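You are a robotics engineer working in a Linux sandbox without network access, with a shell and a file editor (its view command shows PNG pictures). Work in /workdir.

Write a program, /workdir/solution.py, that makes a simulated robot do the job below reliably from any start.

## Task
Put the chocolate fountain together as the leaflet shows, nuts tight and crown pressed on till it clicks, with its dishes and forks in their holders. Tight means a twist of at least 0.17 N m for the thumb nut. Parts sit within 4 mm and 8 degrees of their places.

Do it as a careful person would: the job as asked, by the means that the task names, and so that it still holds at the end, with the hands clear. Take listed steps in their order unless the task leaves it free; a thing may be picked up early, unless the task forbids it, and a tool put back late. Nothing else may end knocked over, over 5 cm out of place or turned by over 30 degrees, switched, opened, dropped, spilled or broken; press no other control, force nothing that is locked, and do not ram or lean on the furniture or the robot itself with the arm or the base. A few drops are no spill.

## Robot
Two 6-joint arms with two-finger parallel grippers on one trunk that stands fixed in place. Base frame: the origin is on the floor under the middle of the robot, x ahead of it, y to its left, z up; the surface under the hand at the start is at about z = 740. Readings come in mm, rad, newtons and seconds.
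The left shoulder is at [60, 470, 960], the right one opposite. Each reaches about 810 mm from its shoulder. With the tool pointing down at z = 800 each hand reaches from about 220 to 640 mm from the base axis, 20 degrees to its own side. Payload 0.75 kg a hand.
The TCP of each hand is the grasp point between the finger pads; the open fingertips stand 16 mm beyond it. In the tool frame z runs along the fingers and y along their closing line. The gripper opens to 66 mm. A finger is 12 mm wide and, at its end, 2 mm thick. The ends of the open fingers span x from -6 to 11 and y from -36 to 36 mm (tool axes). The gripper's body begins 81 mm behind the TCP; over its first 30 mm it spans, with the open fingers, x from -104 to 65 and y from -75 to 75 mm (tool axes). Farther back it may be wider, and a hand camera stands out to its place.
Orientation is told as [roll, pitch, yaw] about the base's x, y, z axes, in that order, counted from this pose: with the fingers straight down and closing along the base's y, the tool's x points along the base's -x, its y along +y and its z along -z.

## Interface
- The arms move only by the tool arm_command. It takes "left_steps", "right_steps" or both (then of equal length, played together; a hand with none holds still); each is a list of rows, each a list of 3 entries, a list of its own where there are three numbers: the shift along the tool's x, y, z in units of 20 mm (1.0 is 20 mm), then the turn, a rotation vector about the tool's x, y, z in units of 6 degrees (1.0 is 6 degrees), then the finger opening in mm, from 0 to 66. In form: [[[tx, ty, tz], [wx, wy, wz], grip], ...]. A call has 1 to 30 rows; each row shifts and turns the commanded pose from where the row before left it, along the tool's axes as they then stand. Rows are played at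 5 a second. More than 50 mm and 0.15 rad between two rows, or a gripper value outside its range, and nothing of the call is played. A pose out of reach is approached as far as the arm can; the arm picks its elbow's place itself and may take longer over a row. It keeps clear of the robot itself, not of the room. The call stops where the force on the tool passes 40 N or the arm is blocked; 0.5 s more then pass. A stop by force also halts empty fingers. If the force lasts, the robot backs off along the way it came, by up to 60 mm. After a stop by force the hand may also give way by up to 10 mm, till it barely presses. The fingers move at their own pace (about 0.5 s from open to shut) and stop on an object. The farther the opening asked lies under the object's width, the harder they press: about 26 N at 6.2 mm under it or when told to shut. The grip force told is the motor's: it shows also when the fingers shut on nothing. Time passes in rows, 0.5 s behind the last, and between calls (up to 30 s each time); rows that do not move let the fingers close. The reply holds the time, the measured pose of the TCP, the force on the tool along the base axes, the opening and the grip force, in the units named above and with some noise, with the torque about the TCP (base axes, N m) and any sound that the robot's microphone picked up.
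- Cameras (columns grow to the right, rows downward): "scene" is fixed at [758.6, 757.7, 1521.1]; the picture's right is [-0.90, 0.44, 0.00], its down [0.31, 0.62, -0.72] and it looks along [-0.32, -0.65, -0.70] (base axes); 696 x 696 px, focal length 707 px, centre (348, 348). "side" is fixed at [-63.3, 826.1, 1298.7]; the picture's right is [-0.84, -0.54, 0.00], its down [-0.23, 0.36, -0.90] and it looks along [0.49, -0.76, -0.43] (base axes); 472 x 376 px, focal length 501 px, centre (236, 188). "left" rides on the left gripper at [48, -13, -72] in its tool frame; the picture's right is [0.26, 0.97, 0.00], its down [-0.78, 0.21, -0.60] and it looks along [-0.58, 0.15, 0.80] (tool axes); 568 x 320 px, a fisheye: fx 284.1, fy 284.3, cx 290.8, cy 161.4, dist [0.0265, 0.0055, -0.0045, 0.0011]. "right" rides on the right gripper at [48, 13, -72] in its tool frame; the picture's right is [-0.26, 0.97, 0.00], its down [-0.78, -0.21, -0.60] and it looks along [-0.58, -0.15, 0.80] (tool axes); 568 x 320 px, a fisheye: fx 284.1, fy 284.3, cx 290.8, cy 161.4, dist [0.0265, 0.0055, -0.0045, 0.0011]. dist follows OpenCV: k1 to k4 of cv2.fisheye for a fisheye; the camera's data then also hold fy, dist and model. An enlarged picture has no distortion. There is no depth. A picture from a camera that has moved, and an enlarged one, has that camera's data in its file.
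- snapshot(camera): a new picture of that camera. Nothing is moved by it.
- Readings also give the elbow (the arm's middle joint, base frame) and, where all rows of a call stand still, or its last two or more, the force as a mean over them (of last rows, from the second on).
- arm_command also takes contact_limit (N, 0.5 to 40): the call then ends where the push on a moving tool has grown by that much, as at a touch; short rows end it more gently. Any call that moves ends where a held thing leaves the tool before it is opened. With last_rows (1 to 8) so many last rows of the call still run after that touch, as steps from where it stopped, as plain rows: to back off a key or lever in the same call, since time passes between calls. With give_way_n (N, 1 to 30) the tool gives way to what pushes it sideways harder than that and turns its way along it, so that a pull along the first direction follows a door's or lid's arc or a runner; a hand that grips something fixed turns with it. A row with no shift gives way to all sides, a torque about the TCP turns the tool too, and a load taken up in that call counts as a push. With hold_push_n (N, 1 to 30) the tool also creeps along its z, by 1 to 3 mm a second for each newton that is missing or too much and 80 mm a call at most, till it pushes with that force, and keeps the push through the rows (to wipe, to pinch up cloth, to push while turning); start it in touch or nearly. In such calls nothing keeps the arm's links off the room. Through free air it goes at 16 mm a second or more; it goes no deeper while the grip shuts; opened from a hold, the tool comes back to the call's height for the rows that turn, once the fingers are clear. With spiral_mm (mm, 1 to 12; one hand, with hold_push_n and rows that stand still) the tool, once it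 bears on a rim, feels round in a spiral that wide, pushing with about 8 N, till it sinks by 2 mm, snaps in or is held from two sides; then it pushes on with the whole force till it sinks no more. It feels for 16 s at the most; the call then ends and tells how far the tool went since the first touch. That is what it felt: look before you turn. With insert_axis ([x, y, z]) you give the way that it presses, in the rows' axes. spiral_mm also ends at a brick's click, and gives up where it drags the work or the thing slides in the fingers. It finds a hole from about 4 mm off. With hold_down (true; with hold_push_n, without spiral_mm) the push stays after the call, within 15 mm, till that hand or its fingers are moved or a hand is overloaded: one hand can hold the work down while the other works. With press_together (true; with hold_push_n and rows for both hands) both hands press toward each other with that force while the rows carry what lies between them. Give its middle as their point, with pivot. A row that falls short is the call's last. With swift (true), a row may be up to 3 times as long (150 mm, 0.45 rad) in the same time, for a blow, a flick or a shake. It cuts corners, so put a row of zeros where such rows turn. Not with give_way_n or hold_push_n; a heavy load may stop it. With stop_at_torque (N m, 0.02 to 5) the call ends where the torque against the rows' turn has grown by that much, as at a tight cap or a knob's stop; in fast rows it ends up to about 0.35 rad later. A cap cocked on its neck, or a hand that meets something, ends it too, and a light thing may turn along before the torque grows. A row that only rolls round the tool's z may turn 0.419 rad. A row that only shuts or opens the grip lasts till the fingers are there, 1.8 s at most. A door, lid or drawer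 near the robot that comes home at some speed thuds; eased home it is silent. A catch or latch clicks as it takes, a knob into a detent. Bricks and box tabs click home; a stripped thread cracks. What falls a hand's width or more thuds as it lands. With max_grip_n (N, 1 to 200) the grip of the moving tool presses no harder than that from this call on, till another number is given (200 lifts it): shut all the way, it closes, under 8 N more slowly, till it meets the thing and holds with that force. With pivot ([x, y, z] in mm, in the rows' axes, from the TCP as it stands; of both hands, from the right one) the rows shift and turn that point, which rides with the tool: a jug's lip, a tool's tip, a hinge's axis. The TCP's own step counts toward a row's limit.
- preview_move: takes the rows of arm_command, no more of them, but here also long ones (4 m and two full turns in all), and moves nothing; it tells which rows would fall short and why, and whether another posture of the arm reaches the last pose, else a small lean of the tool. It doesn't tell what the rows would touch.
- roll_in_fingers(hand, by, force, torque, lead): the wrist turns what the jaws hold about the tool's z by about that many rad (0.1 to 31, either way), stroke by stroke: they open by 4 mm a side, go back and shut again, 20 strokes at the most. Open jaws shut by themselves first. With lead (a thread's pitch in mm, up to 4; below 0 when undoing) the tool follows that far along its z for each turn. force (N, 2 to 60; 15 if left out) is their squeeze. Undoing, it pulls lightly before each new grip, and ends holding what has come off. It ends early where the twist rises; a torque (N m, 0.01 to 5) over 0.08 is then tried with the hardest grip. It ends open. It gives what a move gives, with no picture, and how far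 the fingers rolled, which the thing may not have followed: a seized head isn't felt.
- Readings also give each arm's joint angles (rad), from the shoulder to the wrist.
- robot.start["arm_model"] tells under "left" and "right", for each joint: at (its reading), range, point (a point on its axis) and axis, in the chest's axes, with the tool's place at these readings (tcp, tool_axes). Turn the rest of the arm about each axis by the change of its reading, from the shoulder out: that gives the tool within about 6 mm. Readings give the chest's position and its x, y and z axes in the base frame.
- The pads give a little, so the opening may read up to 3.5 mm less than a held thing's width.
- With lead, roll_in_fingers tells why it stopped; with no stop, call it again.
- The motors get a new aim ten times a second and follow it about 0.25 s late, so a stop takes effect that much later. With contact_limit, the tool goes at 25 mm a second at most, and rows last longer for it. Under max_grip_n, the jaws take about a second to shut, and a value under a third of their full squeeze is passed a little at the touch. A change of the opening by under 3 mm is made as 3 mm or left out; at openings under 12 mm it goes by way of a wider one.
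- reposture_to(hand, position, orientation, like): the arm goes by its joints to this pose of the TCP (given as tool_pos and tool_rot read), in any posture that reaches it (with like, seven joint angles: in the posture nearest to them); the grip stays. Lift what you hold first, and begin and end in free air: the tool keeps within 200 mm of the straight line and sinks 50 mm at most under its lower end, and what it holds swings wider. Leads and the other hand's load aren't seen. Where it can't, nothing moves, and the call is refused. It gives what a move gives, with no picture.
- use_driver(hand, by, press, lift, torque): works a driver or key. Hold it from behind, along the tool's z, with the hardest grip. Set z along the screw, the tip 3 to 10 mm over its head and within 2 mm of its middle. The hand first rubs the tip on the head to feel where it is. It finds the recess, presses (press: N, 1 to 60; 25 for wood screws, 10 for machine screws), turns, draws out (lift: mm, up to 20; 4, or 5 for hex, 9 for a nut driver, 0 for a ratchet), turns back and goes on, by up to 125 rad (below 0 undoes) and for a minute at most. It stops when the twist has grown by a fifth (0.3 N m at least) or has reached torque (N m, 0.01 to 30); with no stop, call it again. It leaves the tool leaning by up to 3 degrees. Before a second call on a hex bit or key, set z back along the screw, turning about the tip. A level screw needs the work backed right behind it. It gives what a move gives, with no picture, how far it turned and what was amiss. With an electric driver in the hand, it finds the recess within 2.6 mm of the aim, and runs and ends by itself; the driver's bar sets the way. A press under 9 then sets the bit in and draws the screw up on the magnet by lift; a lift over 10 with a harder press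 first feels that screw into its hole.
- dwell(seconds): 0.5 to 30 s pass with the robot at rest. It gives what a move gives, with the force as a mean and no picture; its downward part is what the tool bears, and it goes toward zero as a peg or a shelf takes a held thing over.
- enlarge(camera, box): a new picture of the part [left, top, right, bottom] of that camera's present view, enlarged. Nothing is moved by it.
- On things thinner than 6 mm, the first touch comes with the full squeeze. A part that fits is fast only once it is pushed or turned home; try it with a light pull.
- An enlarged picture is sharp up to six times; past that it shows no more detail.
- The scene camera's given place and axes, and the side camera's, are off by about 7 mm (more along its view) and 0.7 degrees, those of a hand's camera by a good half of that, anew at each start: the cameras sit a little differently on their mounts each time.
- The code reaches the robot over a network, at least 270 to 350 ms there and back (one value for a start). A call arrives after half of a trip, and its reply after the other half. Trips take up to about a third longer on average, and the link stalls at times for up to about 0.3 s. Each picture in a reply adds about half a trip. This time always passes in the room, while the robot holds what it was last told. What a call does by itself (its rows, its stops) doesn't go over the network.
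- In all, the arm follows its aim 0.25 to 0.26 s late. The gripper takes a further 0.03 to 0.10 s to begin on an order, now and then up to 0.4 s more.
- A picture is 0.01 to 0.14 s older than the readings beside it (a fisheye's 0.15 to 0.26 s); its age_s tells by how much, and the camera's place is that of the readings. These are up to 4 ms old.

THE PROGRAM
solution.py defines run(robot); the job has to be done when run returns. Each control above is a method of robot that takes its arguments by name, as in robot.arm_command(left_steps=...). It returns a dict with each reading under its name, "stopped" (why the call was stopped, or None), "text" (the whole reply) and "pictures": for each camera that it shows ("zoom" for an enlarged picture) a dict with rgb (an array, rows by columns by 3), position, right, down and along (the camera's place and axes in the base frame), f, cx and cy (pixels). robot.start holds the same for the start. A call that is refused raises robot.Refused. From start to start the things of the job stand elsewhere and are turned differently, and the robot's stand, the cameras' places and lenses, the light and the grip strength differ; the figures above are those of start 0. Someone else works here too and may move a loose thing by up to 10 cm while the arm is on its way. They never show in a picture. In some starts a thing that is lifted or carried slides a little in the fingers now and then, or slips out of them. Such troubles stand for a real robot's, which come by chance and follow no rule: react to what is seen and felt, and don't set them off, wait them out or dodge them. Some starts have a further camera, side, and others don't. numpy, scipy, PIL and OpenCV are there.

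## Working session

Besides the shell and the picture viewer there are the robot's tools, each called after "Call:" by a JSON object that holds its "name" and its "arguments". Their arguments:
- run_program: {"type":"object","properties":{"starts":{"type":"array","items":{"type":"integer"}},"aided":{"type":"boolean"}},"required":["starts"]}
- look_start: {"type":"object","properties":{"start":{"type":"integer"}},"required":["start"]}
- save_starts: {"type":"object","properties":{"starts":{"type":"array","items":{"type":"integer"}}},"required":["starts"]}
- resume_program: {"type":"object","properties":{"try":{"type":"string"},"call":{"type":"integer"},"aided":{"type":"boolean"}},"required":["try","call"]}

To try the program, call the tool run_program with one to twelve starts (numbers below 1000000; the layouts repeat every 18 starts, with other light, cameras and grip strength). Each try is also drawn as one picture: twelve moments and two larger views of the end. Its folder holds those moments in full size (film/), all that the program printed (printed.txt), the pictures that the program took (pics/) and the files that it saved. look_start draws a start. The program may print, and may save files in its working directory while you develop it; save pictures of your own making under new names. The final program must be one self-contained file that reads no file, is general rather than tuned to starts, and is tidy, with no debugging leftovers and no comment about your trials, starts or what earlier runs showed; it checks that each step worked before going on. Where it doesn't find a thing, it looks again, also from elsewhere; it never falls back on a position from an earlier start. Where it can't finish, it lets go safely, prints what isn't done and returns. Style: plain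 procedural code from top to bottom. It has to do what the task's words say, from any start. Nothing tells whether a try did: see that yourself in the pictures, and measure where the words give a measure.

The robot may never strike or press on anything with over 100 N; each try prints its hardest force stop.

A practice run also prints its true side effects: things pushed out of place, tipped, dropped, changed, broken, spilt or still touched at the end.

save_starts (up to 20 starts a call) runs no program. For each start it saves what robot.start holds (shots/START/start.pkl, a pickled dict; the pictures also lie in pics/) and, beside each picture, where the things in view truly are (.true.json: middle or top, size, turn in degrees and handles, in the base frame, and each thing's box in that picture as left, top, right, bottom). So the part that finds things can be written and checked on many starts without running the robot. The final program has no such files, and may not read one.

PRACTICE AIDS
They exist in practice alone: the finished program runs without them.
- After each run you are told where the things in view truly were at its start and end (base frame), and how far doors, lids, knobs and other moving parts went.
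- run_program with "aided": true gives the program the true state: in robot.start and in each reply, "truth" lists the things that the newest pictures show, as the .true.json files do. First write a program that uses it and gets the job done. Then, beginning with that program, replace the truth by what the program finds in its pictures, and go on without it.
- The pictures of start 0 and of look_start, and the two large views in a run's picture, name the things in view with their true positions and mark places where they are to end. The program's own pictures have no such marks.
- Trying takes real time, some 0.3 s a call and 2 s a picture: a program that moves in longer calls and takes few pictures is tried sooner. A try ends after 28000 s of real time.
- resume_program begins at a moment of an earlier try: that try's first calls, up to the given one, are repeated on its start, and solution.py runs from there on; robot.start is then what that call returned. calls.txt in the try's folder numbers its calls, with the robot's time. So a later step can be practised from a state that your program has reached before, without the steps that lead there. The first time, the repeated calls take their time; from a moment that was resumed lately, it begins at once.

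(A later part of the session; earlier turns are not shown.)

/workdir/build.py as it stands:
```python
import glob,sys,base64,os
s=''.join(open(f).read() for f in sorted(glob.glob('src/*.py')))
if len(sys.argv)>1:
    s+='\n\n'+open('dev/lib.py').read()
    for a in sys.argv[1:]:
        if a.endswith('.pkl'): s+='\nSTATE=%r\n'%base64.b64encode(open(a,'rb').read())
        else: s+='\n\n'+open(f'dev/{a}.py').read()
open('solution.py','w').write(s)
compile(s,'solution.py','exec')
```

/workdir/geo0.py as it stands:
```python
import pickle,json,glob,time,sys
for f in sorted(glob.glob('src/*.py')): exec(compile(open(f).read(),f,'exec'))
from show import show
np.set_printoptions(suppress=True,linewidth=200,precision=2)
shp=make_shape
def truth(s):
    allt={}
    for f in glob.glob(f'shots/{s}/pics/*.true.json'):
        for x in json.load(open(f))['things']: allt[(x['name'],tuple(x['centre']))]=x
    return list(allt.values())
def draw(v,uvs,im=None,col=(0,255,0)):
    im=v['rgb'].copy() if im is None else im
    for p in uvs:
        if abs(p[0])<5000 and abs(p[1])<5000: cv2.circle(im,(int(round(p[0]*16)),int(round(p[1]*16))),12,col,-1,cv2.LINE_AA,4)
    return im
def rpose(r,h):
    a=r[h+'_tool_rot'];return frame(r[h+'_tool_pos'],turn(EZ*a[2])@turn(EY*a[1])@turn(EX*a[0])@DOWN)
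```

```bash
cd /workdir && cat src/70_grasps.py src/80_handling.py
```

```text
# ---------------------------------------------------------------- choosing a grasp

PAD, CORNER, BITE = np.array([3.4, 0, 8.0]), np.array([8.04, 0, 15.7]), np.array([3.4, 0, 11.5])
STAND_OFF, RISE, CRAMPED = 70, 50, 100


def pinch(tilt, low, aside=0.0):
    """The tool's pose in a thing's frame: the pads on its axis, or aside of it, and the fingertips down to a height."""
    R = tool_axes(0, tilt * RAD)
    return frame(np.append(EY[:2] * aside - (R @ PAD)[:2], low - (R @ CORNER)[2]), R)


def kind(width, opening, low, tilts, spare_tilts, asides=(0,), step=15):
    """A thing's width where it is gripped, how far to open, its usual and its spare grasps, and their turns about its axis."""
    usual, spare = ([pinch(*grasp) for grasp in itertools.product(some, low, asides)] for some in (tilts, spare_tilts))
    return {"width": width, "opening": opening, "grasps": usual, "spare": spare, "yaws": np.arange(0, 360, step) * RAD}


KINDS = {
    "bowl": kind(2.7, 26, [22.5], (0, 15, 30), (-15, 45), (93.7, -93.7)),
    "tower": kind(26.9, 60, [143], (35, 45, 55, 25), (65, 75)),
    "nut": kind(24.4, 36, [5.5], [34], (20, 5)),
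    "auger": kind(12.7, 40, [174], (70, 65, 75, 60), (50, 85)),
    "large tier": kind(45, 66, [23.5], (55, 58, 52), (35, 15)),
    "medium tier": kind(39, 62, [23.5], (50, 55, 45), (30, 10)),
    "small tier": kind(34, 58, [23.5], (50, 55, 45), (30, 10)),
    "crown": kind(38.5, 62, [15], (50, 55, 45), (60, 70, 25)),
    "dish": kind(51, 66, [15], (0, 15, 30), (45, 55)),
    "fork": kind(11.7, 32, [130], (45, 58), (70, 82), step=5),
}
KINDS["fork"]["grasps"] += [pinch(65, 144), pinch(70, 144)]


def backed(M, by):
    return M @ frame((0, 0, -by))


def awkwardness(hand, M, rise, opening, blocks):
    """A cost of a tool pose with the way in along the fingers and the way up; infinite where a joint or the room runs out."""
    if M[2, 2] > 0.1:
        return np.inf
    poses = [M, backed(M, STAND_OFF / 2), backed(M, STAND_OFF), shifted(M, EZ * rise / 2), shifted(M, EZ * rise)]
    points, angles, margin, space = hand_points(hand, opening), [], np.inf, np.inf
    for pose in poses:
        angles.append(angles_for(hand, pose))
        margin = min(margin, within_range(angles[-1]))
        space = min(space, clearance(hand, angles[-1], points, blocks)) if margin > -0.06 else -np.inf
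        if space < -1.5:
            return np.inf
    cost = 3 * np.exp(-margin / 0.15) + 4 * np.exp(-space / 8) + 0.25 * abs(angles[0][3]) + 0.15 * abs(angles[0][5])
    return cost + CRAMPED * (margin < 0 or space < 1.5)


def costs_round(hand, thing, pose, grasp, rise, opening, axis=EZ):
    """The cost of a grasp of a thing at a pose, for each turn about an axis through its middle."""
    blocks, middle = obstacles(hand, [thing], other_arm=False), carry(pose, SHAPES[thing["name"]]["middle"])
    poses = [turned(pose @ grasp, axis * yaw, middle) for yaw in KINDS[thing["name"]]["yaws"]]
    return np.array([awkwardness(hand, M, rise, opening, blocks) for M in poses])


def has_fallen(thing):
    """Whether a thing is tipped or has come to rest on top of something."""
    return is_tipped(thing) or thing["pose"][2, 3] > (TRAY_TOP if thing["name"] == "fork" else 0) + 5


def grasps_for(thing):
    """A thing's usual grasps; for a fallen one also spare, shallower and rolled-over ones, counted from its lowest side."""
    spec, R = KINDS[thing["name"]], thing["pose"][:3, :3]
    if not has_fallen(thing):
        return spec["grasps"]
    lowest = upright((0, 0, 0), np.arctan2(-R[2, 1], -R[2, 0]))
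    rolls = [np.eye(4)] + [turned(np.eye(4), EZ * np.pi, PAD)] * (SHAPES[thing["name"]]["middle"][2] > 50)
    return [lowest @ backed(grasp, by) @ roll for by in (0, 5) for roll in rolls for grasp in spec["grasps"] + spec["spare"]]


def plan_carry(hand, thing, goal, descent):
    """The easiest way for a hand to take a thing to a goal: its cost, the grasp and the goal."""
    spec, best = KINDS[thing["name"]], (CRAMPED, None, goal)
    for rank, grasp in enumerate(grasps_for(thing)):
        take = costs_round(hand, thing, thing["pose"], grasp, RISE, spec["opening"], thing["pose"][:3, 2]) + 0.12 * rank
        if take.min() >= best[0]:
            continue
        leave = costs_round(hand, thing, goal, grasp, descent, release_opening(thing))
        costs = take + (np.minimum(leave, np.roll(leave, len(leave) // 2)) if thing["name"] in TWOFOLD else leave.min())
        if costs.min() < best[0]:
            best = (costs.min(), upright((0, 0, 0), spec["yaws"][costs.argmin()]) @ grasp, goal)
    return best


def release_opening(thing):
    return min(KINDS[thing["name"]]["width"] + (7 if thing["name"] == "nut" else 15), 66)


def plan_righting(hand, nut, goal):
    """The easiest way to take a tipped nut across its rim and set it down so that it falls flat, upper face up."""
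    middle, axis = carry(nut["pose"], SHAPES["nut"]["middle"]), nut["pose"][:3, 2]
    axis = axis * np.sign(axis @ [-0.3, 0, 1])
    lean, best = np.arccos(axis[2]), (CRAMPED, None, goal)
    blocks = obstacles(hand, [nut], other_arm=False)
    for way, tilt, out in itertools.product((1, -1), (28, 20, 14), (0, 3)):
        left = max(lean - (tilt + 36) * RAD, 0)
        down = turned(nut["pose"], unit(np.cross(axis, EZ)) * (lean - left), middle)
        down = shifted(down, goal[:3, 3] + EZ * (8 * np.cos(left) + 13.2 * np.sin(left)) - middle)
        R = tool_axes(np.arctan2(-way * axis[1], -way * axis[0]), way * tilt * RAD)
        M = frame(middle + out * axis - R @ BITE, R)
        cost = awkwardness(hand, M, RISE, KINDS["nut"]["opening"], blocks) + 2 * left
        if cost < best[0]:
            cost += costs_round(hand, nut, down, inverse(nut["pose"]) @ M, RISE, release_opening(nut)).min()
            best = min(best, (cost, inverse(nut["pose"]) @ M, down), key=lambda plan: plan[0])
    return best


def free_spots(thing):
    """Poses where a thing could be parked: empty holes for a slender one, else free places on the mat, first between the arms."""
    name = thing["name"]
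    if name in SLENDER:
        return empty_holes(name, thing)
    blocks, rated = np.vstack([bulk_of(t) for t in things if t is not thing]), []
    blocks[:, 5] = -1e4
    radius = norm(thing_points(thing)[:, :2], axis=1).max()
    for p in move_grid((EX, 180, 20), (EY, 440, 20)):
        space = min(distances(p[None] + 5 * EZ, blocks).min() - radius, 70)
        if space > 12 and MAT_EDGE + 18 < p[0] - radius and p[0] + radius / 2 < 174 and abs(p[1]) + radius / 2 < 489:
            rated.append((norm(p - [-160, 0, 0]) - 4 * space + 500 * (space < 22), p))
    places = []
    for _, p in sorted(rated, key=lambda r: r[0]):
        if len(places) < 12 and all(norm(p - other) > 45 for other in places):
            places.append(p)
    return [upright(p, yaw_of(thing["pose"]) + yaw * RAD) for p in places for yaw in ((0, 60, 120) if name in TWOFOLD else [0])]


def plan_direct(thing, goal, descent):
    """The cost, grasp, goal and hand of the easiest way to get a thing to a goal."""
    if is_tipped(thing) and thing["name"] in TWOFOLD + ("nut",):
        return (CRAMPED,)
    return min([(*plan_carry(hand, thing, goal, descent), hand) for hand in HANDS], key=lambda plan: plan[0])


def plan_relay(thing, goal, descent):
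    """The like for a first move to a spot from where a hand can take the thing on to the goal."""
    plans, righting = [(CRAMPED,)], thing["name"] == "nut" and is_tipped(thing)
    for spot in free_spots(thing):
        if norm((spot - goal)[:3, 3]) < 15 or len(plans) > 4:
            continue
        pose, thing["pose"] = thing["pose"], spot
        onward = plan_direct(thing, goal, descent)[0]
        thing["pose"] = pose
        for hand in HANDS if onward < CRAMPED else ():
            cost, *way = plan_righting(hand, thing, spot) if righting else plan_carry(hand, thing, spot, RISE)
            if cost < CRAMPED:
                plans.append((cost + onward, *way, hand))
    return min(plans, key=lambda plan: plan[0])


# ---------------------------------------------------------------- taking hold

def accept(thing, best):
    """Take a fit as a thing's pose; a thing that was not found is forgotten."""
    if best is None or best["found"] < 0.5 or best["count"] < 15:
        forget(thing)
        raise Trouble("the %s is not where it was" % thing["name"])
    thing["pose"] = best["pose"]


def lean_fit(views, thing, start, share=1.0):
    """The best fit of a slender thing that leans in its hole, within a share of its play from a pose."""
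    leans = [(as_turn(e), share * SLENDER[thing["name"]]) for e in (EX, EY)]
    return seek(views, thing, start, leans, [1.5, 1.5, 0.7, 2 * RAD, 2 * RAD, 8 * RAD], 1.0, carry(start, EZ * 18), 6)


def find_lean(thing, hands=()):
    """Find how a slender thing leans in its hole; tells whether it was seen."""
    start = upright(carry(thing["pose"], EZ * 18) - EZ * 18, yaw_of(thing["pose"]))
    views = views_of(extent(thing, 25, start), hands)
    if thing["name"] == "auger":
        start = best_yaw(views[0], thing, start)
    best = lean_fit(views, thing, start)
    for v in views: note("lean", thing, v, best)
    seen = best["found"] > 0.5 and best["count"] > 15
    if seen:
        thing["pose"] = best["pose"]
    return seen


def look_from_above(thing):
    """Find with the nearer hand's camera how a bowl or a tower is turned, or how a nut lies."""
    name, middle = thing["name"], carry(thing["pose"], SHAPES[thing["name"]]["middle"])
    view = look(hand_over(middle, 170 if name == "nut" else 290), extent(thing, 20))
    if name == "nut":
        fits = [nut_fit(view, thing, patch) for patch in grey_patches(view, thing)]
        best = min(fits, key=lambda f: norm(carry(f["pose"], SHAPES[name]["middle"]) - middle), default=None)
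    else:
        best = seek([view], thing, thing["pose"], across(12), standing_spread(name), shape=dict(SHAPES[name], lines=[]))
        best = seek([view], thing, best_yaw(view, thing, best["pose"]), across(2), standing_spread(name), tries=1)
    if best: note("above", thing, view, best)
    accept(thing, best)


def look_closely(hand, thing, doubt):
    """Find a thing anew with the camera of a hand that is about to take it."""
    view, name = look(hand, extent(thing, doubt)), thing["name"]
    if is_tipped(thing):
        best = seek([view], thing, thing["pose"], across(doubt), [3, 3, 1.5] + [(4 if name == "nut" else 1.5) * RAD] * 3)
    elif name in SLENDER:
        best = lean_fit([view], thing, thing["pose"], doubt / 12)
    else:
        best = seek([view], thing, thing["pose"], across(doubt) + [(as_turn(EZ), 6 * RAD)] * (name in TWOFOLD), standing_spread(name))
    note("close", thing, view, best)
    accept(thing, best)


def grip_spread(tool, slide, pivot):
    """How a held thing may sit between the pads: it slides and pivots in their plane, and hardly moves otherwise."""
    axes = np.kron(np.eye(2), tool[:3, :3])
    return axes @ np.diag(np.array([slide, 0.6, slide, 2 * RAD, pivot, 2 * RAD]) ** 2) @ axes.T


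def is_holding(hand):
    return arms[hand]["width"] > KINDS[arms[hand]["holds"]["name"]]["width"] - 8


def find_in_hand(hand):
    """Find how the held thing sits between the fingers now; tells whether it was seen. Of a fork's swing its hand sees too little."""
    thing, tool = arms[hand]["holds"], tool_pose(hand)
    view, fits, name = look(hand, extent(thing, 20)), [], thing["name"]
    for slide, pivot, droop in ((4, 0 if name == "fork" else 10, 6), (12, 24, 16)):
        axes = [(as_shift(tool[:3, 0]), slide), (as_shift(tool[:3, 2]), slide), (as_turn(tool[:3, 1]), pivot * RAD)]
        if name == "bowl":
            axes[:1] = [(as_turn(tool[:3, 0]), droop * RAD), (as_turn(tool[:3, 2]), 6 * RAD)]
        spread = grip_spread(tool, 2, 4 * RAD if pivot else 0.4 * RAD)
        fits.append(seek([view], thing, thing["pose"], axes, spread, 2 + slide // 12, carry(tool, PAD), 3 + slide // 4))
        note("held", thing, view, fits[-1])
        if fits[-1]["found"] > 0.65:
            break
    best = max(fits, key=lambda f: f["found"] + 0.05 * (f is fits[0]))
    seen = best["found"] > 0.4
    if not is_holding(hand) or name == "bowl" and not seen:
        lose(hand)
        raise Trouble("the %s has slipped out of the %s hand" % (name, hand))
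    if seen:
        thing["pose"], thing["in hand"] = best["pose"], inverse(tool) @ best["pose"]
    return seen


def side_on(camera, tool):
    """How squarely a camera looks at the plane in which a held thing can swing, from 0 to 1."""
    return abs(unit((tool[:2, 3] - camera["pose"][:2, 3])) @ tool[:2, 1])


def find_swing(hand):
    """Find from the fixed cameras how a held fork has swung between the pads; tells whether they show it."""
    fork, tool = arms[hand]["holds"], tool_pose(hand)
    views = [view for view in views_of(extent(fork, 35)) if side_on(view, tool) > 0.45]
    axes = np.kron(np.eye(2), tool[:3, :3])
    spread = axes @ np.diag(np.array([1.2, 1.2, 1.2, 0.3 * RAD, 2 * RAD, 0.3 * RAD]) ** 2) @ axes.T
    for far, off in ((9, 0), (24, 4)) if views else ():
        moves = [(as_turn(tool[:3, 1]), far * RAD), (as_shift(tool[:3, 1]), 2 + off / 2), (as_shift(np.cross(tool[:3, 1], EZ)), off)]
        best = seek(views, fork, fork["pose"], moves, spread, 1.0, carry(tool, PAD), 5)
        for v in views: note("swing", fork, v, best)
        if best["found"] > 0.6:
            if tool[:3, 1] @ best["cov"][3:, 3:] @ tool[:3, 1] < (0.9 * RAD) ** 2:
                fork["pose"], fork["in hand"] = best["pose"], inverse(tool) @ best["pose"]
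                return True
            break
    return False


def show_fork(hand):
    """Hold a fork where a fixed camera shows its swing."""
    fork, fixed = arms[hand]["holds"], [camera for camera in cameras.values() if camera.get("known")]
    for x, y in ((-130, 230), (-170, 90), (-60, 330)):
        if find_swing(hand):
            return
        spot, grasp = frame((x, y * SIDE[hand], 110)), inverse(fork["in hand"])
        tools = [turned(spot, EZ * yaw) @ grasp for yaw in KINDS["fork"]["yaws"]]
        costs = costs_round(hand, fork, spot, grasp, 0, arms[hand]["width"]) - [8 * max(side_on(c, M) for c in fixed) for M in tools]
        if costs.min() < CRAMPED / 2:
            travel(hand, angles_for(hand, tools[costs.argmin()]))


def lift(hand):
    """Raise the held thing; one that leans in a hole is stood upright first, since it would jam."""
    thing, start = arms[hand]["holds"], tool_pose(hand)
    M = start
    if thing["name"] in SLENDER and not is_tipped(thing):
        M = shifted(turned(M, swing(thing["pose"][:3, 2], EZ), carry(thing["pose"], EZ * 18)), EZ)
        glide(hand, M, 4, free=False)
    glide(hand, shifted(M, EZ * RISE), 6, free=False)
    if tool_pose(hand)[2, 3] < start[2, 3] + RISE / 2:
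        glide(hand, start, 6, free=False)
        let_go(hand)
        raise Trouble("the %s does not come up" % thing["name"])


def take(hand, thing, grasp):
    """Close in on a thing while looking at it, grip it and lift it."""
    spec = KINDS[thing["name"]]
    travel(hand, angles_for(hand, backed(thing["pose"] @ grasp, STAND_OFF)), spec["opening"])
    look_closely(hand, thing, 12)
    glide(hand, backed(thing["pose"] @ grasp, 24))
    look_closely(hand, thing, 4)
    M = thing["pose"] @ grasp
    glide(hand, backed(M, 8), 6)
    settle(hand, backed(M, 8), 1.2, tries=2)
    glide(hand, M, 4, free=False)
    settle(hand, M, 2, tries=1)
    width = grip_at(hand, 0)
    say('miss', miss_of(hand, M, TIP)[0], 'width', width)
    if abs(width - spec["width"] + 1) > 4.5:
        grip_at(hand, spec["opening"])
        raise Trouble("the %s hand has missed the %s" % (hand, thing["name"]))
    thing["in hand"] = inverse(tool_pose(hand)) @ thing["pose"]
    arms[hand]["holds"] = thing
    lift(hand)
    find_in_hand(hand)


def let_go(hand):
    """Open the fingers and draw the hand back along them."""
    thing = arms[hand]["holds"]
    arms[hand]["holds"] = None
    grip_at(hand, release_opening(thing))
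    glide(hand, backed(tool_pose(hand), STAND_OFF), 8)
```

```bash
cd /workdir && cat src/85_seating.py src/88_fastening.py src/90_job.py
```

```text
# ---------------------------------------------------------------- seating a held thing

def difference(pose, start, about):
    """The shift of a point and the turn about it that take one pose to another."""
    move = pose @ inverse(start)
    return np.append(carry(move, about) - about, turn_of(move[:3, :3]))


def measure(thing, goal, hands=()):
    """Refine a thing's pose against the fountain's fixed parts, in all views that show it; tells whether they bear it out."""
    views = views_of(np.vstack([extent(thing, 25), extent(thing, 25, goal)]), hands)
    about, shape = thing["pose"][:3, 3], SHAPES[thing["name"]]
    spread = np.repeat([2, (0.5 if thing["name"] in SLENDER else 2) * RAD], 3)
    weight, pull, votes = np.diag(1 / spread ** 2), np.zeros(6), []
    for view in views:
        doubt = 2.5 if view["name"] in HANDS else 0.5
        wobble = [doubt] * 3 + [doubt / 300] * 3
        reaches = np.geomspace(max(doubt, 1.2), max(0.4, 1.5 / px_per_mm(view, about)), 4)
        scene = fit(fixed_parts(thing), np.eye(4), [view], wobble, about, reaches, loose_screens())
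        if scene["found"] < 0.25 and scene["count"] > 100 and view["name"] not in HANDS:
            raise Trouble("the fountain is not where it was")
        if scene["found"] < 0.4:
            say("  scene fails", view["name"], scene["found"], scene["count"])
            scene.update(pose=np.eye(4), cov=np.diag(wobble) ** 2)
        note_scene(view, scene, thing)
        view["pose"] = inverse(scene["pose"]) @ view["pose"]
        view["screens"] = [(s, inverse(scene["pose"]) @ pose) for s, pose in view["screens"]]
        own = fit([(shape, np.eye(4))], thing["pose"], [view], 1.5 * spread, about, np.append(3, reaches), thing_screens(thing))
        note("measure", thing, view, own)
        if own["found"] > 0.45 and own["count"] > 15:
            trust = np.linalg.inv(own["cov"] + scene["cov"])
            weight, pull = weight + trust, pull + trust @ difference(own["pose"], thing["pose"], about)
            votes.append(1 if view["name"] in HANDS else 3)
        elif own["found"] < 0.25 and own["count"] > 30 and thing["name"] == "fork":
            votes.append(-1)
    thing["pose"] = nudged(thing["pose"], np.linalg.solve(weight, pull), about)
    say("MEASURED", thing["name"], (thing["pose"] - goal)[:3, 3], thing["pose"][:2, 2] / RAD, votes)
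    return sum(votes) > 0


def measure_held(hand, goal):
    thing = arms[hand]["holds"]
    if thing["name"] == "fork":
        find_swing(hand)
    seen = measure(thing, goal, [hand])
    if seen:
        thing["in hand"] = inverse(tool_pose(hand)) @ thing["pose"]
    return seen or find_in_hand(hand) and measure(thing, goal, [hand])


def tool_for(hand, pose, height=0.0):
    """The tool's pose that puts the held thing some height above a pose."""
    return shifted(pose, EZ * height) @ inverse(arms[hand]["holds"]["in hand"])


def hover(hand, goal, height, slack, tries):
    settle(hand, tool_for(hand, goal, height), slack, arms[hand]["holds"]["in hand"][:3, 3], tries)


def carry_over(hand, goal, descent):
    """Carry the held thing to above a goal; gives the goal, turned about the vertical to suit the arm."""
    thing = arms[hand]["holds"]
    yaws = KINDS[thing["name"]]["yaws"]
    for _ in range(3):
        sat = thing["in hand"]
        costs = costs_round(hand, thing, goal, inverse(sat), descent, release_opening(thing)) + 0.15 * (yaws > 0)
        if thing["name"] in TWOFOLD:
            costs[np.abs(np.sin(yaws)) > 0.01] = np.inf
        if np.isinf(costs.min()):
            raise Trouble("the %s sits badly in the %s hand" % (thing["name"], hand))
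        goal = turned(goal, EZ * yaws[costs.argmin()], carry(goal, SHAPES[thing["name"]]["middle"]))
        travel(hand, angles_for(hand, tool_for(hand, goal, descent)))
        find_in_hand(hand)
        if norm(difference(thing["in hand"], sat, PAD) * np.repeat([1, 60], 3)) < 4:
            break
    return goal


def feel_in(hand, goal, rim, play):
    """Try lightly where a held thing slips over an edge that lies rim above its goal, the likeliest place first."""
    thing = arms[hand]["holds"]
    size = max(play, 0.75)
    places = move_grid((EX, 4, 0.2), (EY, 4, 0.2)) * size
    covers = np.exp(-1.1 * (norm(places[:, None] - places, axis=2) / size) ** 2)
    belief = 1 / (1 + (norm(places, axis=1) / size) ** 2) ** 2.5
    for _ in range({"fork": 2, "auger": 3}.get(thing["name"], 5)):
        aim = shifted(goal, places[(covers @ belief).argmax()])
        hover(hand, aim, rim + 2 + size, np.clip(play, 0.6, 1.3), 3)
        before = thing["pose"].copy()
        glide(hand, tool_for(hand, aim, rim - 7), 3, free=False)
        off = (thing["pose"] - goal)[:3, 3]
        say("peck aim", (aim - goal)[:2, 3], "hover", (before - goal)[:3, 3], "got", off, force(hand))
        if off[2] < rim - 3:
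            return True
        belief *= 1 - 0.8 * np.exp(-(norm((places - off)[:, :2], axis=1) / play) ** 4)
    return False


def is_seated(thing, goal):
    off, loose = (thing["pose"] - goal)[:3, 3], thing["name"] in SLENDER
    return abs(off[2]) < 2 + loose and norm(off[:2]) < (5 if loose else 2.8) and lean_of(thing["pose"]) < (7.5 if loose else 3.5) * RAD


def seat(hand, goal, descent, rim, play):
    """Bring the held thing from above over an edge that fits it with some play, and down to its goal."""
    thing = arms[hand]["holds"]
    for _ in range(4):
        if thing["name"] == "fork":
            show_fork(hand)
        goal = carry_over(hand, goal, descent)
        measure_held(hand, goal)
        glide(hand, tool_for(hand, goal, rim + 5), 8)
        hover(hand, goal, rim + 5, 1.5, 1)
        measure_held(hand, goal)
        if feel_in(hand, goal, rim, play):
            for _ in range(2):
                glide(hand, tool_for(hand, goal, -3), 4, free=False)
                if measure_held(hand, goal) and is_seated(thing, goal):
                    return goal
        glide(hand, tool_for(hand, goal, descent), 5, free=False)
        find_in_hand(hand)
    raise Trouble("the %s does not go home" % thing["name"])


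def set_down(hand, spot):
    """Park the held thing on the mat or, if it is slender, in a hole."""
    thing = arms[hand]["holds"]
    if thing["name"] in SLENDER:
        seat(hand, spot, RISE + 5, 40, 2.5)
    else:
        spot = carry_over(hand, spot, 35)
        glide(hand, tool_for(hand, spot, 5), 6)
        hover(hand, spot, 5, 1.5, 1)
        glide(hand, tool_for(hand, spot, -1), 3, free=False)
        thing["pose"] = upright(carry(thing["pose"], SHAPES[thing["name"]]["middle"]) * [1, 1, 0], yaw_of(thing["pose"]))
        thing["in hand"] = inverse(tool_pose(hand)) @ thing["pose"]
    let_go(hand)


# ---------------------------------------------------------------- nuts and crown

STIFFNESS = np.array([200, 260, 260, 80, 110, 15])
NUT_OPEN, NUT_SHUT, NUT_START, TIGHT = 31, 16, 84, 0.2


def nut_grip(nut, heading, nudge=0):
    x, y, z = nut["pose"][:3, 3] + nudge
    return upright((x, y, 0), heading * RAD) @ pinch(34, max(z + 5, 85))


def stroke_headings(hand, nut):
    """The headings of a clockwise stroke, in the gap between the bowl's rim and the tower and within the arm's reach."""
    headings = [h for h in np.arange(23, -24, -2) - 90 * SIDE[hand] if within_range(angles_for(hand, nut_grip(nut, h))) > 0.08]
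    if len(headings) < 10:
        raise Trouble("the %s hand cannot turn its nut" % hand)
    return np.linspace(headings[0], headings[-1], 7)


def swing_round(hand, nut, headings, opening, free=False, nudge=0):
    """Swing the fingers about a nut's axis, more and more off it by a nudge; gives how far the joints end short of their goal."""
    path = [angles_for(hand, nut_grip(nut, heading, nudge * min(k / 3, 1))) for k, heading in enumerate(headings[1:])]
    follow(hand, path, opening, free, rest=False)
    return path[-1] - arms[hand]["q"]


def stroke(hand, nut, back, forth, nudge):
    """Open and swing back, then grip the nut and swing it on; gives the twist that the wrist feels at the end."""
    miss = swing_round(hand, nut, back, NUT_OPEN)
    arms[hand]["aim"] = arms[hand]["aim"] - 0.3 * miss
    m0 = miss_of(hand, nut_grip(nut, back[-1]), CORNER)[0]
    end = swing_round(hand, nut, forth, NUT_SHUT, nudge=nudge)
    twist = -np.dot(link["reply"][hand + "_wrist_torque"], tool_pose(hand)[:3, 2])
    say('stroke', m0, miss_of(hand, nut_grip(nut, forth[-1]), CORNER)[0], 'w', arms[hand]['width'], 'lag %.1f tw %.2f' % (end[5] * 1000, twist), 'g', link['reply'][hand + '_grip_force'], [x[1] for x in tru('nut') if x[0][2] > 800])
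    if abs(arms[hand]["width"] - KINDS["nut"]["width"]) > 3.5:
        raise Trouble("the %s hand has lost hold of its nut" % hand)
    return twist


def find_on_stud(hand, nut):
    view = look(hand, extent(nut, 6))
    best = seek([view], nut, nut["pose"], across(4), [1.5, 1.5, 1, 0.3 * RAD, 0.3 * RAD, 1e-4], 1.0)
    note("screw", nut, view, best)
    if best["found"] < 0.5:
        raise Trouble("the %s nut is not seen on its stud" % hand)
    nut["pose"] = frame(best["pose"][:3, 3])


def tighten(hand, nut):
    """Run a nut down its stud, stroke by stroke, at last with short ones till the fingers slip; tells whether it felt tight."""
    headings = stroke_headings(hand, nut)
    travel(hand, angles_for(hand, backed(nut_grip(nut, headings[-1]), STAND_OFF)), NUT_OPEN)
    glide(hand, backed(nut_grip(nut, headings[-1]), 20), 8)
    find_on_stud(hand, nut)
    glide(hand, nut_grip(nut, headings[-1]), 5)
    for way in (-1, 1) * 3:
        swing_round(hand, nut, headings[::way], NUT_OPEN, True)
    twists, loaded, home = [], 0, nut["pose"][:3, 3]
    idle = nut.setdefault("idle twists", [0.0])
    for _ in range(24):
        height, at = nut["pose"][2, 3] - FLANGE_TOP, 6
        nudge = np.clip(0.5 * (home - nut["pose"][:3, 3]), -3, 3) * [1, 1, 0]
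        short = height < 1.2 or loaded > 0
        for start, end in [(0, 3), (1, 4), (2, 5), (3, 6)] if short else [(0, 6)] * 6:
            twist, at = stroke(hand, nut, headings[start:at + 1][::-1], headings[start:end + 1], nudge * (not short)), end
            twists.append(twist - np.mean(idle))
            if height > 3.5:
                idle.append(twist)
            elif not short and sum(twists[-2:]) > 0.24:
                break
        grip_at(hand, NUT_OPEN)
        find_on_stud(hand, nut)
        loaded = loaded + 1 if height <= 3.5 and np.mean(twists[-4 if short else -2:]) > 0.08 else 0
        tight = loaded >= 3 and sorted(twists[-8:])[-2] / np.cos(34 * RAD) > TIGHT
        if tight or loaded >= 7:
            glide(hand, backed(tool_pose(hand), STAND_OFF), 8)
            return tight
    raise Trouble("the %s nut does not run down its stud" % hand)


def press_home(hand, crown):
    """Press on the crown's top with shut fingers, harder and harder, until it clicks."""
    top = carry(crown["pose"], (0, 0, 46))
    out = top - carry(stand_of(hand), SHOULDER[hand])
    R = tool_axes(np.arctan2(out[1], out[0]), 42 * RAD)
    M = frame(top - R @ CORNER, R)
    grip_at(hand, 0)
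    travel(hand, angles_for(hand, shifted(M, EZ * 25)))
    glide(hand, shifted(M, EZ * 6), 6)
    settle(hand, shifted(M, EZ * 6), 1, CORNER, 2)
    q = angles_for(hand, M)
    rest = q + lag(hand, q, 0)
    per_newton = -joint_rates(hand, q, carry(links(hand, q)[2], CORNER))[2] / 1000 / STIFFNESS
    for push in (0, 5, 9, 13, 17, 21, 25, 29):
        send(hand, [rest + push * per_newton] * 2)
        say('press', push, carry(tool_pose(hand), CORNER) - top, force(hand))
        if has_clicked():
            break
    send(hand, [rest + push * per_newton * share for share in (0.7, 0.35, 0)])
    glide(hand, shifted(M, EZ * 30), 8)
    if not has_clicked():
        raise Trouble("the crown does not click")


def has_clicked():
    return "snap" in link["heard"] or "click" in link["heard"]


# ---------------------------------------------------------------- the job

def step(name, on, at, descent, rim, play):
    """A part's place on what carries it; it comes down from descent above, past an edge at rim with some play."""
    return {"name": name, "on": on, "at": at, "descent": descent, "rim": rim, "play": play, "thing": None, "finished": False}


STEPS = [step("bowl", "base", (0, 0, MOTOR_TOP), 35, 22, 0.55), step("tower", "base", (0, 0, MOTOR_TOP + 3), 35, 19, 0.55),
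         *[step("nut", "base", (*p, NUT_START), 25, 8, 0.4) for p in STUDS], step("auger", "tower", (0, 0, 2.7), 182, 167, 1.5),
         step("large tier", "tower", (0, 0, 44.2), 158, 36, 1), step("medium tier", "tower", (0, 0, 80.2), 122, 36, 1),
         step("small tier", "tower", (0, 0, 116.2), 86, 33, 1), step("crown", "tower", (0, 0, 160.2), 42, 10, 0.6),
         *[step("dish", "base", (*p, TRAY_TOP), 30, 8, 1.2) for p in RINGS],
         *[step("fork", "base", (*SOCKETS[k], TRAY_TOP), 55, 40, 2.5) for k in (2, 3, 1, 0)]]


def goal_of(step):
    return frame(carry(named(step["on"])[0]["pose"], step["at"]))


def plan_for(thing, goal, descent):
    """The cost, grasp, place and hand of a thing's next move, and whether it leads straight to the goal."""
    plan = plan_direct(thing, goal, descent)
    return (*plan, True) if plan[0] < CRAMPED else (*plan_relay(thing, goal, descent), False)


def choose(step):
    """The thing to go to a step's place: the fork that is easiest to bring, else the one that lies farthest to that side."""
    survey(step["name"])
    free = [t for t in named(step["name"]) if not t.get("done")]
    if not free:
        raise Trouble("the %s is not to be found" % step["name"])
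    if step["name"] != "fork":
        return max(free, key=lambda t: t["pose"][1, 3] * np.sign(step["at"][1]))
    goal, fallen = goal_of(step), [t for t in free if has_fallen(t)]
    costs = [plan_direct(t, goal, step["descent"])[0] for t in fallen or free]
    if min(costs) >= CRAMPED:
        costs = [plan_relay(t, goal, step["descent"])[0] for t in fallen or free]
    return (fallen or free)[int(np.argmin(costs))]


def inspect(thing):
    """Find out what matters for the grasp: how a thing leans in its hole, how it is turned, or how a nut lies."""
    name = thing["name"]
    if name in SLENDER and not has_fallen(thing):
        for hand in HANDS:
            park(hand)
        find_lean(thing)
    elif name in TWOFOLD and not is_tipped(thing) or name == "nut" and carry(thing["pose"], SHAPES[name]["middle"])[2] < 16:
        look_from_above(thing)


def put_in_place(step):
    """Fetch a part, by way of a parking spot if no hand can do it at once, and seat it."""
    thing, goal = choose(step), goal_of(step)
    for _ in range(4):
        inspect(thing)
        plan = plan_for(thing, goal, step["descent"])
        if plan[0] >= CRAMPED:
            break
        _, grasp, spot, hand, direct = plan
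        say("PLAN", step["name"], hand, "direct" if direct else "relay", "%.1f" % plan[0], thing["pose"][:3, 3], spot[:3, 3])
        take(hand, thing, grasp)
        if direct:
            link["heard"] = ""
            goal = seat(hand, goal, step["descent"], step["rim"], step["play"])
            let_go(hand)
            if thing["name"] == "fork":
                find_lean(thing, [hand])
            if not measure(thing, goal, [hand]):
                forget(thing)
                raise Trouble("the %s is not seen in its place" % thing["name"])
            if not is_seated(thing, goal):
                raise Trouble("the %s has not stayed in its place" % thing["name"])
            thing.update(done=True, landmark=thing["name"] in TWOFOLD)
            step.update(thing=thing, hand=hand)
            return
        set_down(hand, spot)
    raise Trouble("no hand can bring the %s to its place" % step["name"])


def work_on(step):
    follow_base()
    if step["thing"] is None:
        put_in_place(step)
        checkpoint("%02dp" % [s is step for s in STEPS].index(True))
    if step["name"] == "nut":
        hand = "left" if step["at"][1] > 0 else "right"
        if not tighten(hand, step["thing"]):
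            print("The %s nut is as tight as the fingers can make it, which may be too little." % hand)
        park(hand)
        follow_base()
        for name in TWOFOLD:
            measure(named(name)[0], named(name)[0]["pose"])
    if step["name"] == "crown" and not has_clicked():
        press_home(step["hand"], step["thing"])
    park(step["hand"])
    step["finished"] = True


def free_hand(hand):
    """After a mishap: put down what a hand still holds, draw it back and park it."""
    arm = arms[hand]
    thing = arm["holds"]
    if thing is not None and not is_holding(hand):
        lose(hand)
    elif thing is not None:
        spots = free_spots(thing)
        costs = [costs_round(hand, thing, spot, inverse(thing["in hand"]), RISE, release_opening(thing)).min() for spot in spots]
        if min(costs, default=np.inf) == np.inf:
            raise Trouble("there is no place to put the %s down" % thing["name"])
        set_down(hand, spots[int(np.argmin(costs))])
    if clearance(hand, arm["q"], riding_points(hand), obstacles(hand)) < 15:
        grip_at(hand, max(arm["width"] + 7, 33))
        glide(hand, backed(tool_pose(hand), 50), 8)
    park(hand)


def clear_hands():
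    for hand in arms:
        for _ in range(3):
            try:
                free_hand(hand)
                break
            except Trouble as trouble:
                print("While clearing the %s hand: %s" % (hand, trouble))


def assemble():
    for step in STEPS:
        for _ in range(6):
            try:
                if not step["finished"]:
                    work_on(step)
                    checkpoint("%02d" % [s is step for s in STEPS].index(True))
                break
            except Trouble as trouble:
                say("TROUBLE", trouble)
                clear_hands()
        else:
            return


def run(robot):
    try:
        get_bearings(robot)
        checkpoint("cal")
        assemble()
    except Trouble as trouble:
        print("Stopped:", trouble)
    clear_hands()
    undone = [step["name"] for step in STEPS if not step["finished"]]
    print("Not done: " + ", ".join(undone) if undone else "The fountain is complete.")
```

```bash
cd /workdir && cat dev/lib.py dev/drop.py dev/full.py dev/res.py off.py
```

```text
import pickle, time, os, sys, base64, re
np.set_printoptions(suppress=True, linewidth=200, precision=2)
DEV = {'n': 0, 'calls': 0, 'views': [], 'verbose': False}
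LOG = open('log.txt', 'w')
def now(): return link['reply']['time_s']
class Enough(BaseException): pass
def say(*a):
    print('[%.0f]' % now(), *a, file=LOG, flush=True)
    if a[0] == 'TROUBLE':
        print('[%.0f]' % now(), str(a[1])[:90])
        say('  at', *[(h, arms[h]['q'], tool_pose(h)[:3, 3], force(h), arms[h]['width']) for h in HANDS if h + '_ft_force' in link['reply']])
        DEV['troubles'] = DEV.get('troubles', 99) - 1
        if DEV['troubles'] < 0: checkpoint('trouble'); raise Enough
def ptxt(M): return '%s lean %s yaw %.2f' % (M[:3, 3], M[:2, 2] / RAD, yaw_of(M) / RAD)
def draw(im, uvs, col=(0, 255, 0)):
    for p in uvs:
        if abs(p[0]) < 5000 and abs(p[1]) < 5000: cv2.circle(im, (int(round(p[0] * 16)), int(round(p[1] * 16))), 12, col, -1, cv2.LINE_AA, 4)
    return im
def snap(view, parts, tag, screens=()):
    im = (255 * (view['rgb'] / 255) ** 0.75).astype(np.uint8)
    for k, (s, M) in enumerate(parts): draw(im, seen_edges(view, s, M, list(screens) + [p for i, p in enumerate(parts) if i != k])[1])
    DEV['n'] += 1; os.makedirs('ov', exist_ok=True)
    cv2.imwrite('ov/%03d_%s_%s.jpg' % (DEV['n'], view.get('name'), tag.replace(' ', '_')), im[..., ::-1])
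_look = look
def look(name, points=None):
    v = _look(name, points)
    if v is not None:
        v['id'] = len(DEV['views'])
        DEV['views'].append({'id': v['id'], 't': now(), 'name': name, 'png': cv2.imencode('.png', v['rgb'])[1], 'view': {k: x for k, x in v.items() if k not in ('rgb', 'soft')},
                             'things': [(t['name'], t['pose'].copy()) for t in things]})
    return v
_find_camera = find_camera
def find_camera(view, doubt):
    b = _find_camera(view, doubt)
    if b and not DEV['verbose']: pass
    elif b: say('cam', view['name'], 'v%d' % view['id'], 'found %.2f n %d' % (b['found'], b['count']), 'shift', carry(b['pose'], [0, 0, 70]) - [0, 0, 70], turn_of(b['pose'][:3, :3]) / RAD)
    else: say('cam', view['name'], 'v%d' % view['id'], 'FAILED')
    snap(view, fixed_parts(), 'cam', loose_screens())
    return b
class Counting:
    def __init__(s, robot): s.r = robot; s.start = robot.start; s.Refused = robot.Refused
    def __getattr__(s, k):
        f = getattr(s.r, k)
        def g(**kw):
            r = f(**kw); DEV['calls'] += 1; DEV['truth'] = r.get('truth', [])
            odd = [l for l in r['text'].split('\n') if l and not re.match(r'(time_s|left_|right_|chest |(left|right) joints allow|truth|stopped|stops so far)', l)]
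            if odd and k not in ('enlarge', 'snapshot'): print('   TEXT', [l[:160] for l in odd], file=LOG)
            return r
        return g
def checkpoint(tag):
    cams = {k: {a: b for a, b in v.items() if not isinstance(a, tuple) and a != 'soft'} for k, v in cameras.items()}
    pickle.dump((arms, things, cams, DEV['calls'], link['reply']['time_s'], STEPS, link['heard'], room, last_seen), open('cp_%s.pkl' % tag, 'wb')); say('CHECKPOINT', tag, 'call', DEV['calls'])
def restore(robot, path):
    a, t, c, n, _, *more = pickle.load(open(path, 'rb'))
    if more:
        for mine, old in zip(STEPS, more[0]): mine.update({k: v for k, v in old.items() if k in ('thing', 'finished', 'hand', 'before')})
        link['heard'] = more[1]
    if len(more) > 2: room.update(more[2]); last_seen.update(more[3])
    arms.update(a); things.extend(t); cameras.update(c); link['robot'] = robot; DEV['calls'] = n
    link['reply'] = {'time_s': _}
NAMES = {'fountain bowl': 'bowl', 'fountain tower': 'tower', 'fountain auger': 'auger', 'large fountain tier': 'large tier', 'medium fountain tier': 'medium tier',
         'small fountain tier': 'small tier', 'sprinkle dish': 'dish', 'dipping fork': 'fork', 'thumb nut': 'nut', 'fountain crown': 'crown'}
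def things_from_truth(start):
    import json, glob
    T = {}
    for f in glob.glob('/workdir/shots/%d/pics/*.true.json' % (start % 18)):
        for x in json.load(open(f))['things']: T[x['name'], tuple(x['centre'])] = x
    B = np.array([x['centre'] for x in T.values() if x['name'] == 'fountain base'][0], float); B[2] = 752
    for x in T.values():
        if x['name'] in NAMES:
            n = NAMES[x['name']]; p = np.array(x['centre']) - B; p[2] = 0
            things.append({'name': n, 'pose': upright(p, (x['yaw'] + 90) * RAD)})
job = run
def run(robot):
    try: main(Counting(robot))
    except Enough: print('ENOUGH')
    finally: pickle.dump(DEV['views'], open('views.pkl', 'wb'))
def rep(tag, thing, vb):
    view, b = vb
    say(tag, view['name'], 'v%d' % view['id'], 'found %.2f n %d' % (b['found'], b['count']), ptxt(b['pose']), 'sd', np.sqrt(np.diag(b['cov']))[:3], np.sqrt(np.diag(b['cov']))[3:] / RAD)
    snap(view, [(SHAPES[thing['name']], b['pose'])], tag, thing_screens(thing))
def force(h): return np.array(link['reply'][h + '_ft_force'])
def note(tag, thing, view, b): rep(tag + ' ' + thing['name'], thing, (view, b))
def ext(t, cam='scene'):
    v = look(cam, extent(t, 15)); rep('ext', t, (v, fit([(SHAPES[t['name']], np.eye(4))], t['pose'], [v], [3, 3, 3, .05, .05, .05], screens=thing_screens(t))))
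def note_scene(view, b, thing):
    c = thing['pose'][:3, 3]
    say('  scene', view['name'], 'found %.2f n %d' % (b['found'], b['count']), carry(b['pose'], c) - c, 'sd', np.sqrt(np.diag(b['cov']))[:3])
    snap(view, [(s, b['pose'] @ M) for s, M in fixed_parts(thing)], 'scene', loose_screens())
def brief(on=True):
    global note, note_scene
    def note(tag, thing, view, b):
        if tag != 'measure' or b['found'] < .6: say(tag, thing['name'], view['name'], 'o%d %.2f n%d' % (DEV['n'] + 1, b['found'], b['count']), ptxt(b['pose']))
        snap(view, [(SHAPES[thing['name']], b['pose'])], tag, thing_screens(thing))
    def note_scene(view, b, thing): pass
def tq(h): return np.array(link['reply'][h+'_wrist_torque'])
def heading_of(M): return np.arctan2(-M[0,1],M[1,1])
def tru(name):
    return [{k:v for k,v in x.items() if k not in('box','name','size')} for x in link['reply'].get('truth',[]) if name in x['name']]
def tru(name):
    return [(x['centre'], x['yaw'], x['tilt'], x['foot_top_z']) for x in link['reply'].get('truth',[]) if name in x['name']]
def jt(h):
    q=arms[h]['q'];M=links(h,q)[2];J=joint_rates(h,q,M[:3,3]);r=link['reply']
    return J[:3].T@np.array(r[h+'_ft_force'])/1000+J[3:].T@np.array(r[h+'_wrist_torque'])
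brief()
def drop_test(step, rng, recs):
    global follow
    name = step['name']
    for h in HANDS: park(h)
    follow_base()
    fixed = [n for n in cameras if n not in HANDS]
    before = [look(n)['id'] for n in fixed]; old = [tuple(x['centre']) for x in DEV['truth']]
    goal = frame(np.array(step['at']) + (EZ * 73 if step['on'] == 'tower' else 0))
    free = [t for t in named(name) if not t.get('done')]
    thing = free[rng.integers(len(free))] if name == 'fork' else max(free, key=lambda t: t['pose'][1, 3] * np.sign(step['at'][1]))
    inspect(thing)
    plan = plan_for(thing, goal, step['descent'])
    if plan[0] >= CRAMPED: return say('no plan', name)
    _, grasp, spot, hand, direct = plan
    say('PLAN', name, hand, direct)
    take(hand, thing, grasp)
    real = follow
    def cut(h, path, *a, **k):
        if h != hand: return real(h, path, *a, **k)
        n = int(rng.uniform(0, 1) * (len(path) - 3)) + 1
        real(h, path[:n], rest=False, free=False)
        DEV['at'] = thing['pose'].copy(); lose(h)
        real(h, path[n:n + 3], KINDS[name]['opening'], free=False)
        raise Trouble('dropped')
    follow = cut
    try: carry_over(hand, spot, step['descent'] if direct else 55)
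    except Trouble as t: say('end', t)
    finally: follow = real
    if arms[hand]['holds'] is not None: return clear_hands()
    clear_hands()
    after = [look(n)['id'] for n in fixed]; T = list(DEV['truth'])
    p = last_seen[name] * [1, 1, 0] + 20 * EZ
    over = look(hand_over(p, 370), around(p, 190))['id']; T += DEV['truth']
    B = np.array([x['centre'] for x in T if x['name'] == 'fountain base'][0]); B[2] = 752
    known = [carry(t['pose'], SHAPES[name]['middle']) for t in named(name)]
    mine = [x for x in T if NAMES.get(x['name']) == name and all(norm(np.array(x['centre']) - B - k) > 14 for k in known + DEV.setdefault('junk', []))]
    rec = dict(name=name, before=before, after=after, over=over, at=DEV['at'], truth=None, last=last_seen[name], arms=pickle.loads(pickle.dumps(arms)))
    LOOSE[name] = LOOSE.get(name, 9) - 1
    if mine:
        x = mine[0]; c = np.array(x['centre']) - B
        rec['truth'] = dict(x, c=c)
        say('FELL', name, 'from', DEV['at'][:3, 3], 'to', c, 'tilt', x['tilt'], 'yaw', x['yaw'])
        if c[2] > -20:
            P = around(c, SHAPES[name]['size'] + 30)
            rec['close'] = [v['id'] for v in views_of(P, [hand_over(c, 290)])]
            r = SHAPES[name]['size']; j = 'junk%d' % len(recs); DEV['junk'].append(c)
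            SHAPES[j] = make_shape((0, 0, 0), 1, bulk=[block(r * (0.3 if x['tilt'] < 10 and name == 'tower' else 0.85), -12, x['foot_top_z'][1] - 752)])
            things.append({'name': j, 'pose': frame(c * [1, 1, 0])})
    else: say('FELL', name, 'from', DEV['at'][:3, 3], 'unseen')
    recs.append(rec)
def main(robot):
    n = int(re.findall(r'\d+', os.getcwd())[-1]); rng = np.random.default_rng(n); recs = []
    get_bearings(robot); survey(); checkpoint('cal')
    order = [[1, 2, 3, 8, 4, 9, 0], [2, 4, 3, 5, 6, 7, 8, 9, 11, 12], [1, 2, 11, 10, 9, 8, 7]][n % 3]
    try:
        for k in [[], [0, 1], [0]][n % 3]:
            for _ in range(3):
                try: work_on(STEPS[k]); break
                except Trouble as t: say('TROUBLE', t); clear_hands()
        for k in order:
            for _ in range(2):
                try: survey(); drop_test(STEPS[k], rng, recs); break
                except Trouble as t: say('TROUBLE', t); clear_hands()
    finally: pickle.dump(recs, open('recs.pkl', 'wb'))
brief()
def main(robot):
    DEV['troubles'] = 3
    job(robot)
brief()
def main(robot):
    import json
    cfg = json.load(open('/workdir/resume.json'))
    restore(robot, cfg['cp']); read(robot.start) if 'left_tool_pos' in robot.start else None
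    if 'exec' in cfg: exec(open(cfg['exec']).read(), globals())
    DEV['troubles'] = cfg.get('troubles', 0)
    del STEPS[cfg.get('last', 99) + 1:]
    try: assemble()
    finally: checkpoint('end')
    if cfg.get('clear', True): clear_hands()
    print('undone', [s['name'] for s in STEPS if not s['finished']])
# offline helpers: fake calibrated arms
exec(open('geo0.py').read())
def fake(base=(515,30)):
    for hand in HANDS:
        m=frame([48.4,-13.1*SIDE[hand],-72.5],turn(np.array([-31.14,-23.87,72.47] if hand=='left' else [-25.83,-33.38,100.84])*RAD))
        arms[hand]={"stand":frame((-base[0],-base[1],-752)),"errors":np.zeros(22),"cov":np.diag(ERROR_SPREAD**2),"grip":66.,"holds":None,"mount":m,"q":PARKED[hand],"width":66.,
        "sag": np.array([0, -0.026, -0.012, 0, 0, 0]), "rub": np.array([0.003, 0.021, 0.011, 0.003, 0.003, 0.003])}
    room['pose']=np.eye(4);things.clear();things.extend({"name": name, "pose": frame(p), "landmark": True} for name, p in (("base", (0, 0, 0)), ("rack", (145, 0, 0))))
NAMES = {'fountain bowl': 'bowl', 'fountain tower': 'tower', 'fountain auger': 'auger', 'large fountain tier': 'large tier', 'medium fountain tier': 'medium tier',
         'small fountain tier': 'small tier', 'sprinkle dish': 'dish', 'dipping fork': 'fork', 'thumb nut': 'nut', 'fountain crown': 'crown'}
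def layout(s):
    T=truth(s);B=np.array([x['centre'] for x in T if x['name']=='fountain base'][0],float);B[2]=752;fake(B[:2])
    for x in T:
        if x['name'] in NAMES:
            p=np.array(x['centre'])-B;p[2]=0 if p[0]>-214 else -12
            things.append({'name':NAMES[x['name']],'pose':upright(p,(x['yaw']+90)*RAD)})
def load_views(run):
    out=[]
    for d in pickle.load(open(run+'/views.pkl','rb')):
        rgb=cv2.imdecode(d['png'],-1);v=dict(d['view'],rgb=rgb,soft=16*np.sqrt(cv2.GaussianBlur(rgb.astype(np.float32),(0,0),0.9)+12),things=d['things'],t=d['t']);out.append(v)
    return out
def overlay(v,parts,screens=(),gam=.75):
    im=(255*(v['rgb']/255)**gam).astype(np.uint8)
    for k,(s,M) in enumerate(parts): draw(v,seen_edges(v,s,M,list(screens)+[p for i,p in enumerate(parts) if i!=k])[1],im)
    return im
def iter_views(run,keep=lambda d:True):
    for d in pickle.load(open('runs/'+run+'/views.pkl','rb')):
        if keep(d):
            rgb=cv2.imdecode(d['png'],-1);yield dict(d['view'],rgb=rgb,soft=16*np.sqrt(cv2.GaussianBlur(rgb.astype(np.float32),(0,0),0.9)+12),things=d['things'],t=d['t'])
def cp(p):
    a,t,c,n,_,*more=pickle.load(open('runs/'+p+'.pkl','rb'));arms.update(a);things[:]=t;cameras.update(c);room.update(more[2] if len(more)>2 else {});return more
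def set_things(v): things[:]=[{'name':n,'pose':p,'landmark':n in('base','rack') or (n in TWOFOLD and norm(p[:2,3])<3 and p[2,3]<75)} for n,p in v['things']]
```

```bash
cd /workdir && cp solution.py solution_old_full.py && python3 build.py drop
```

```text
(no output)
```

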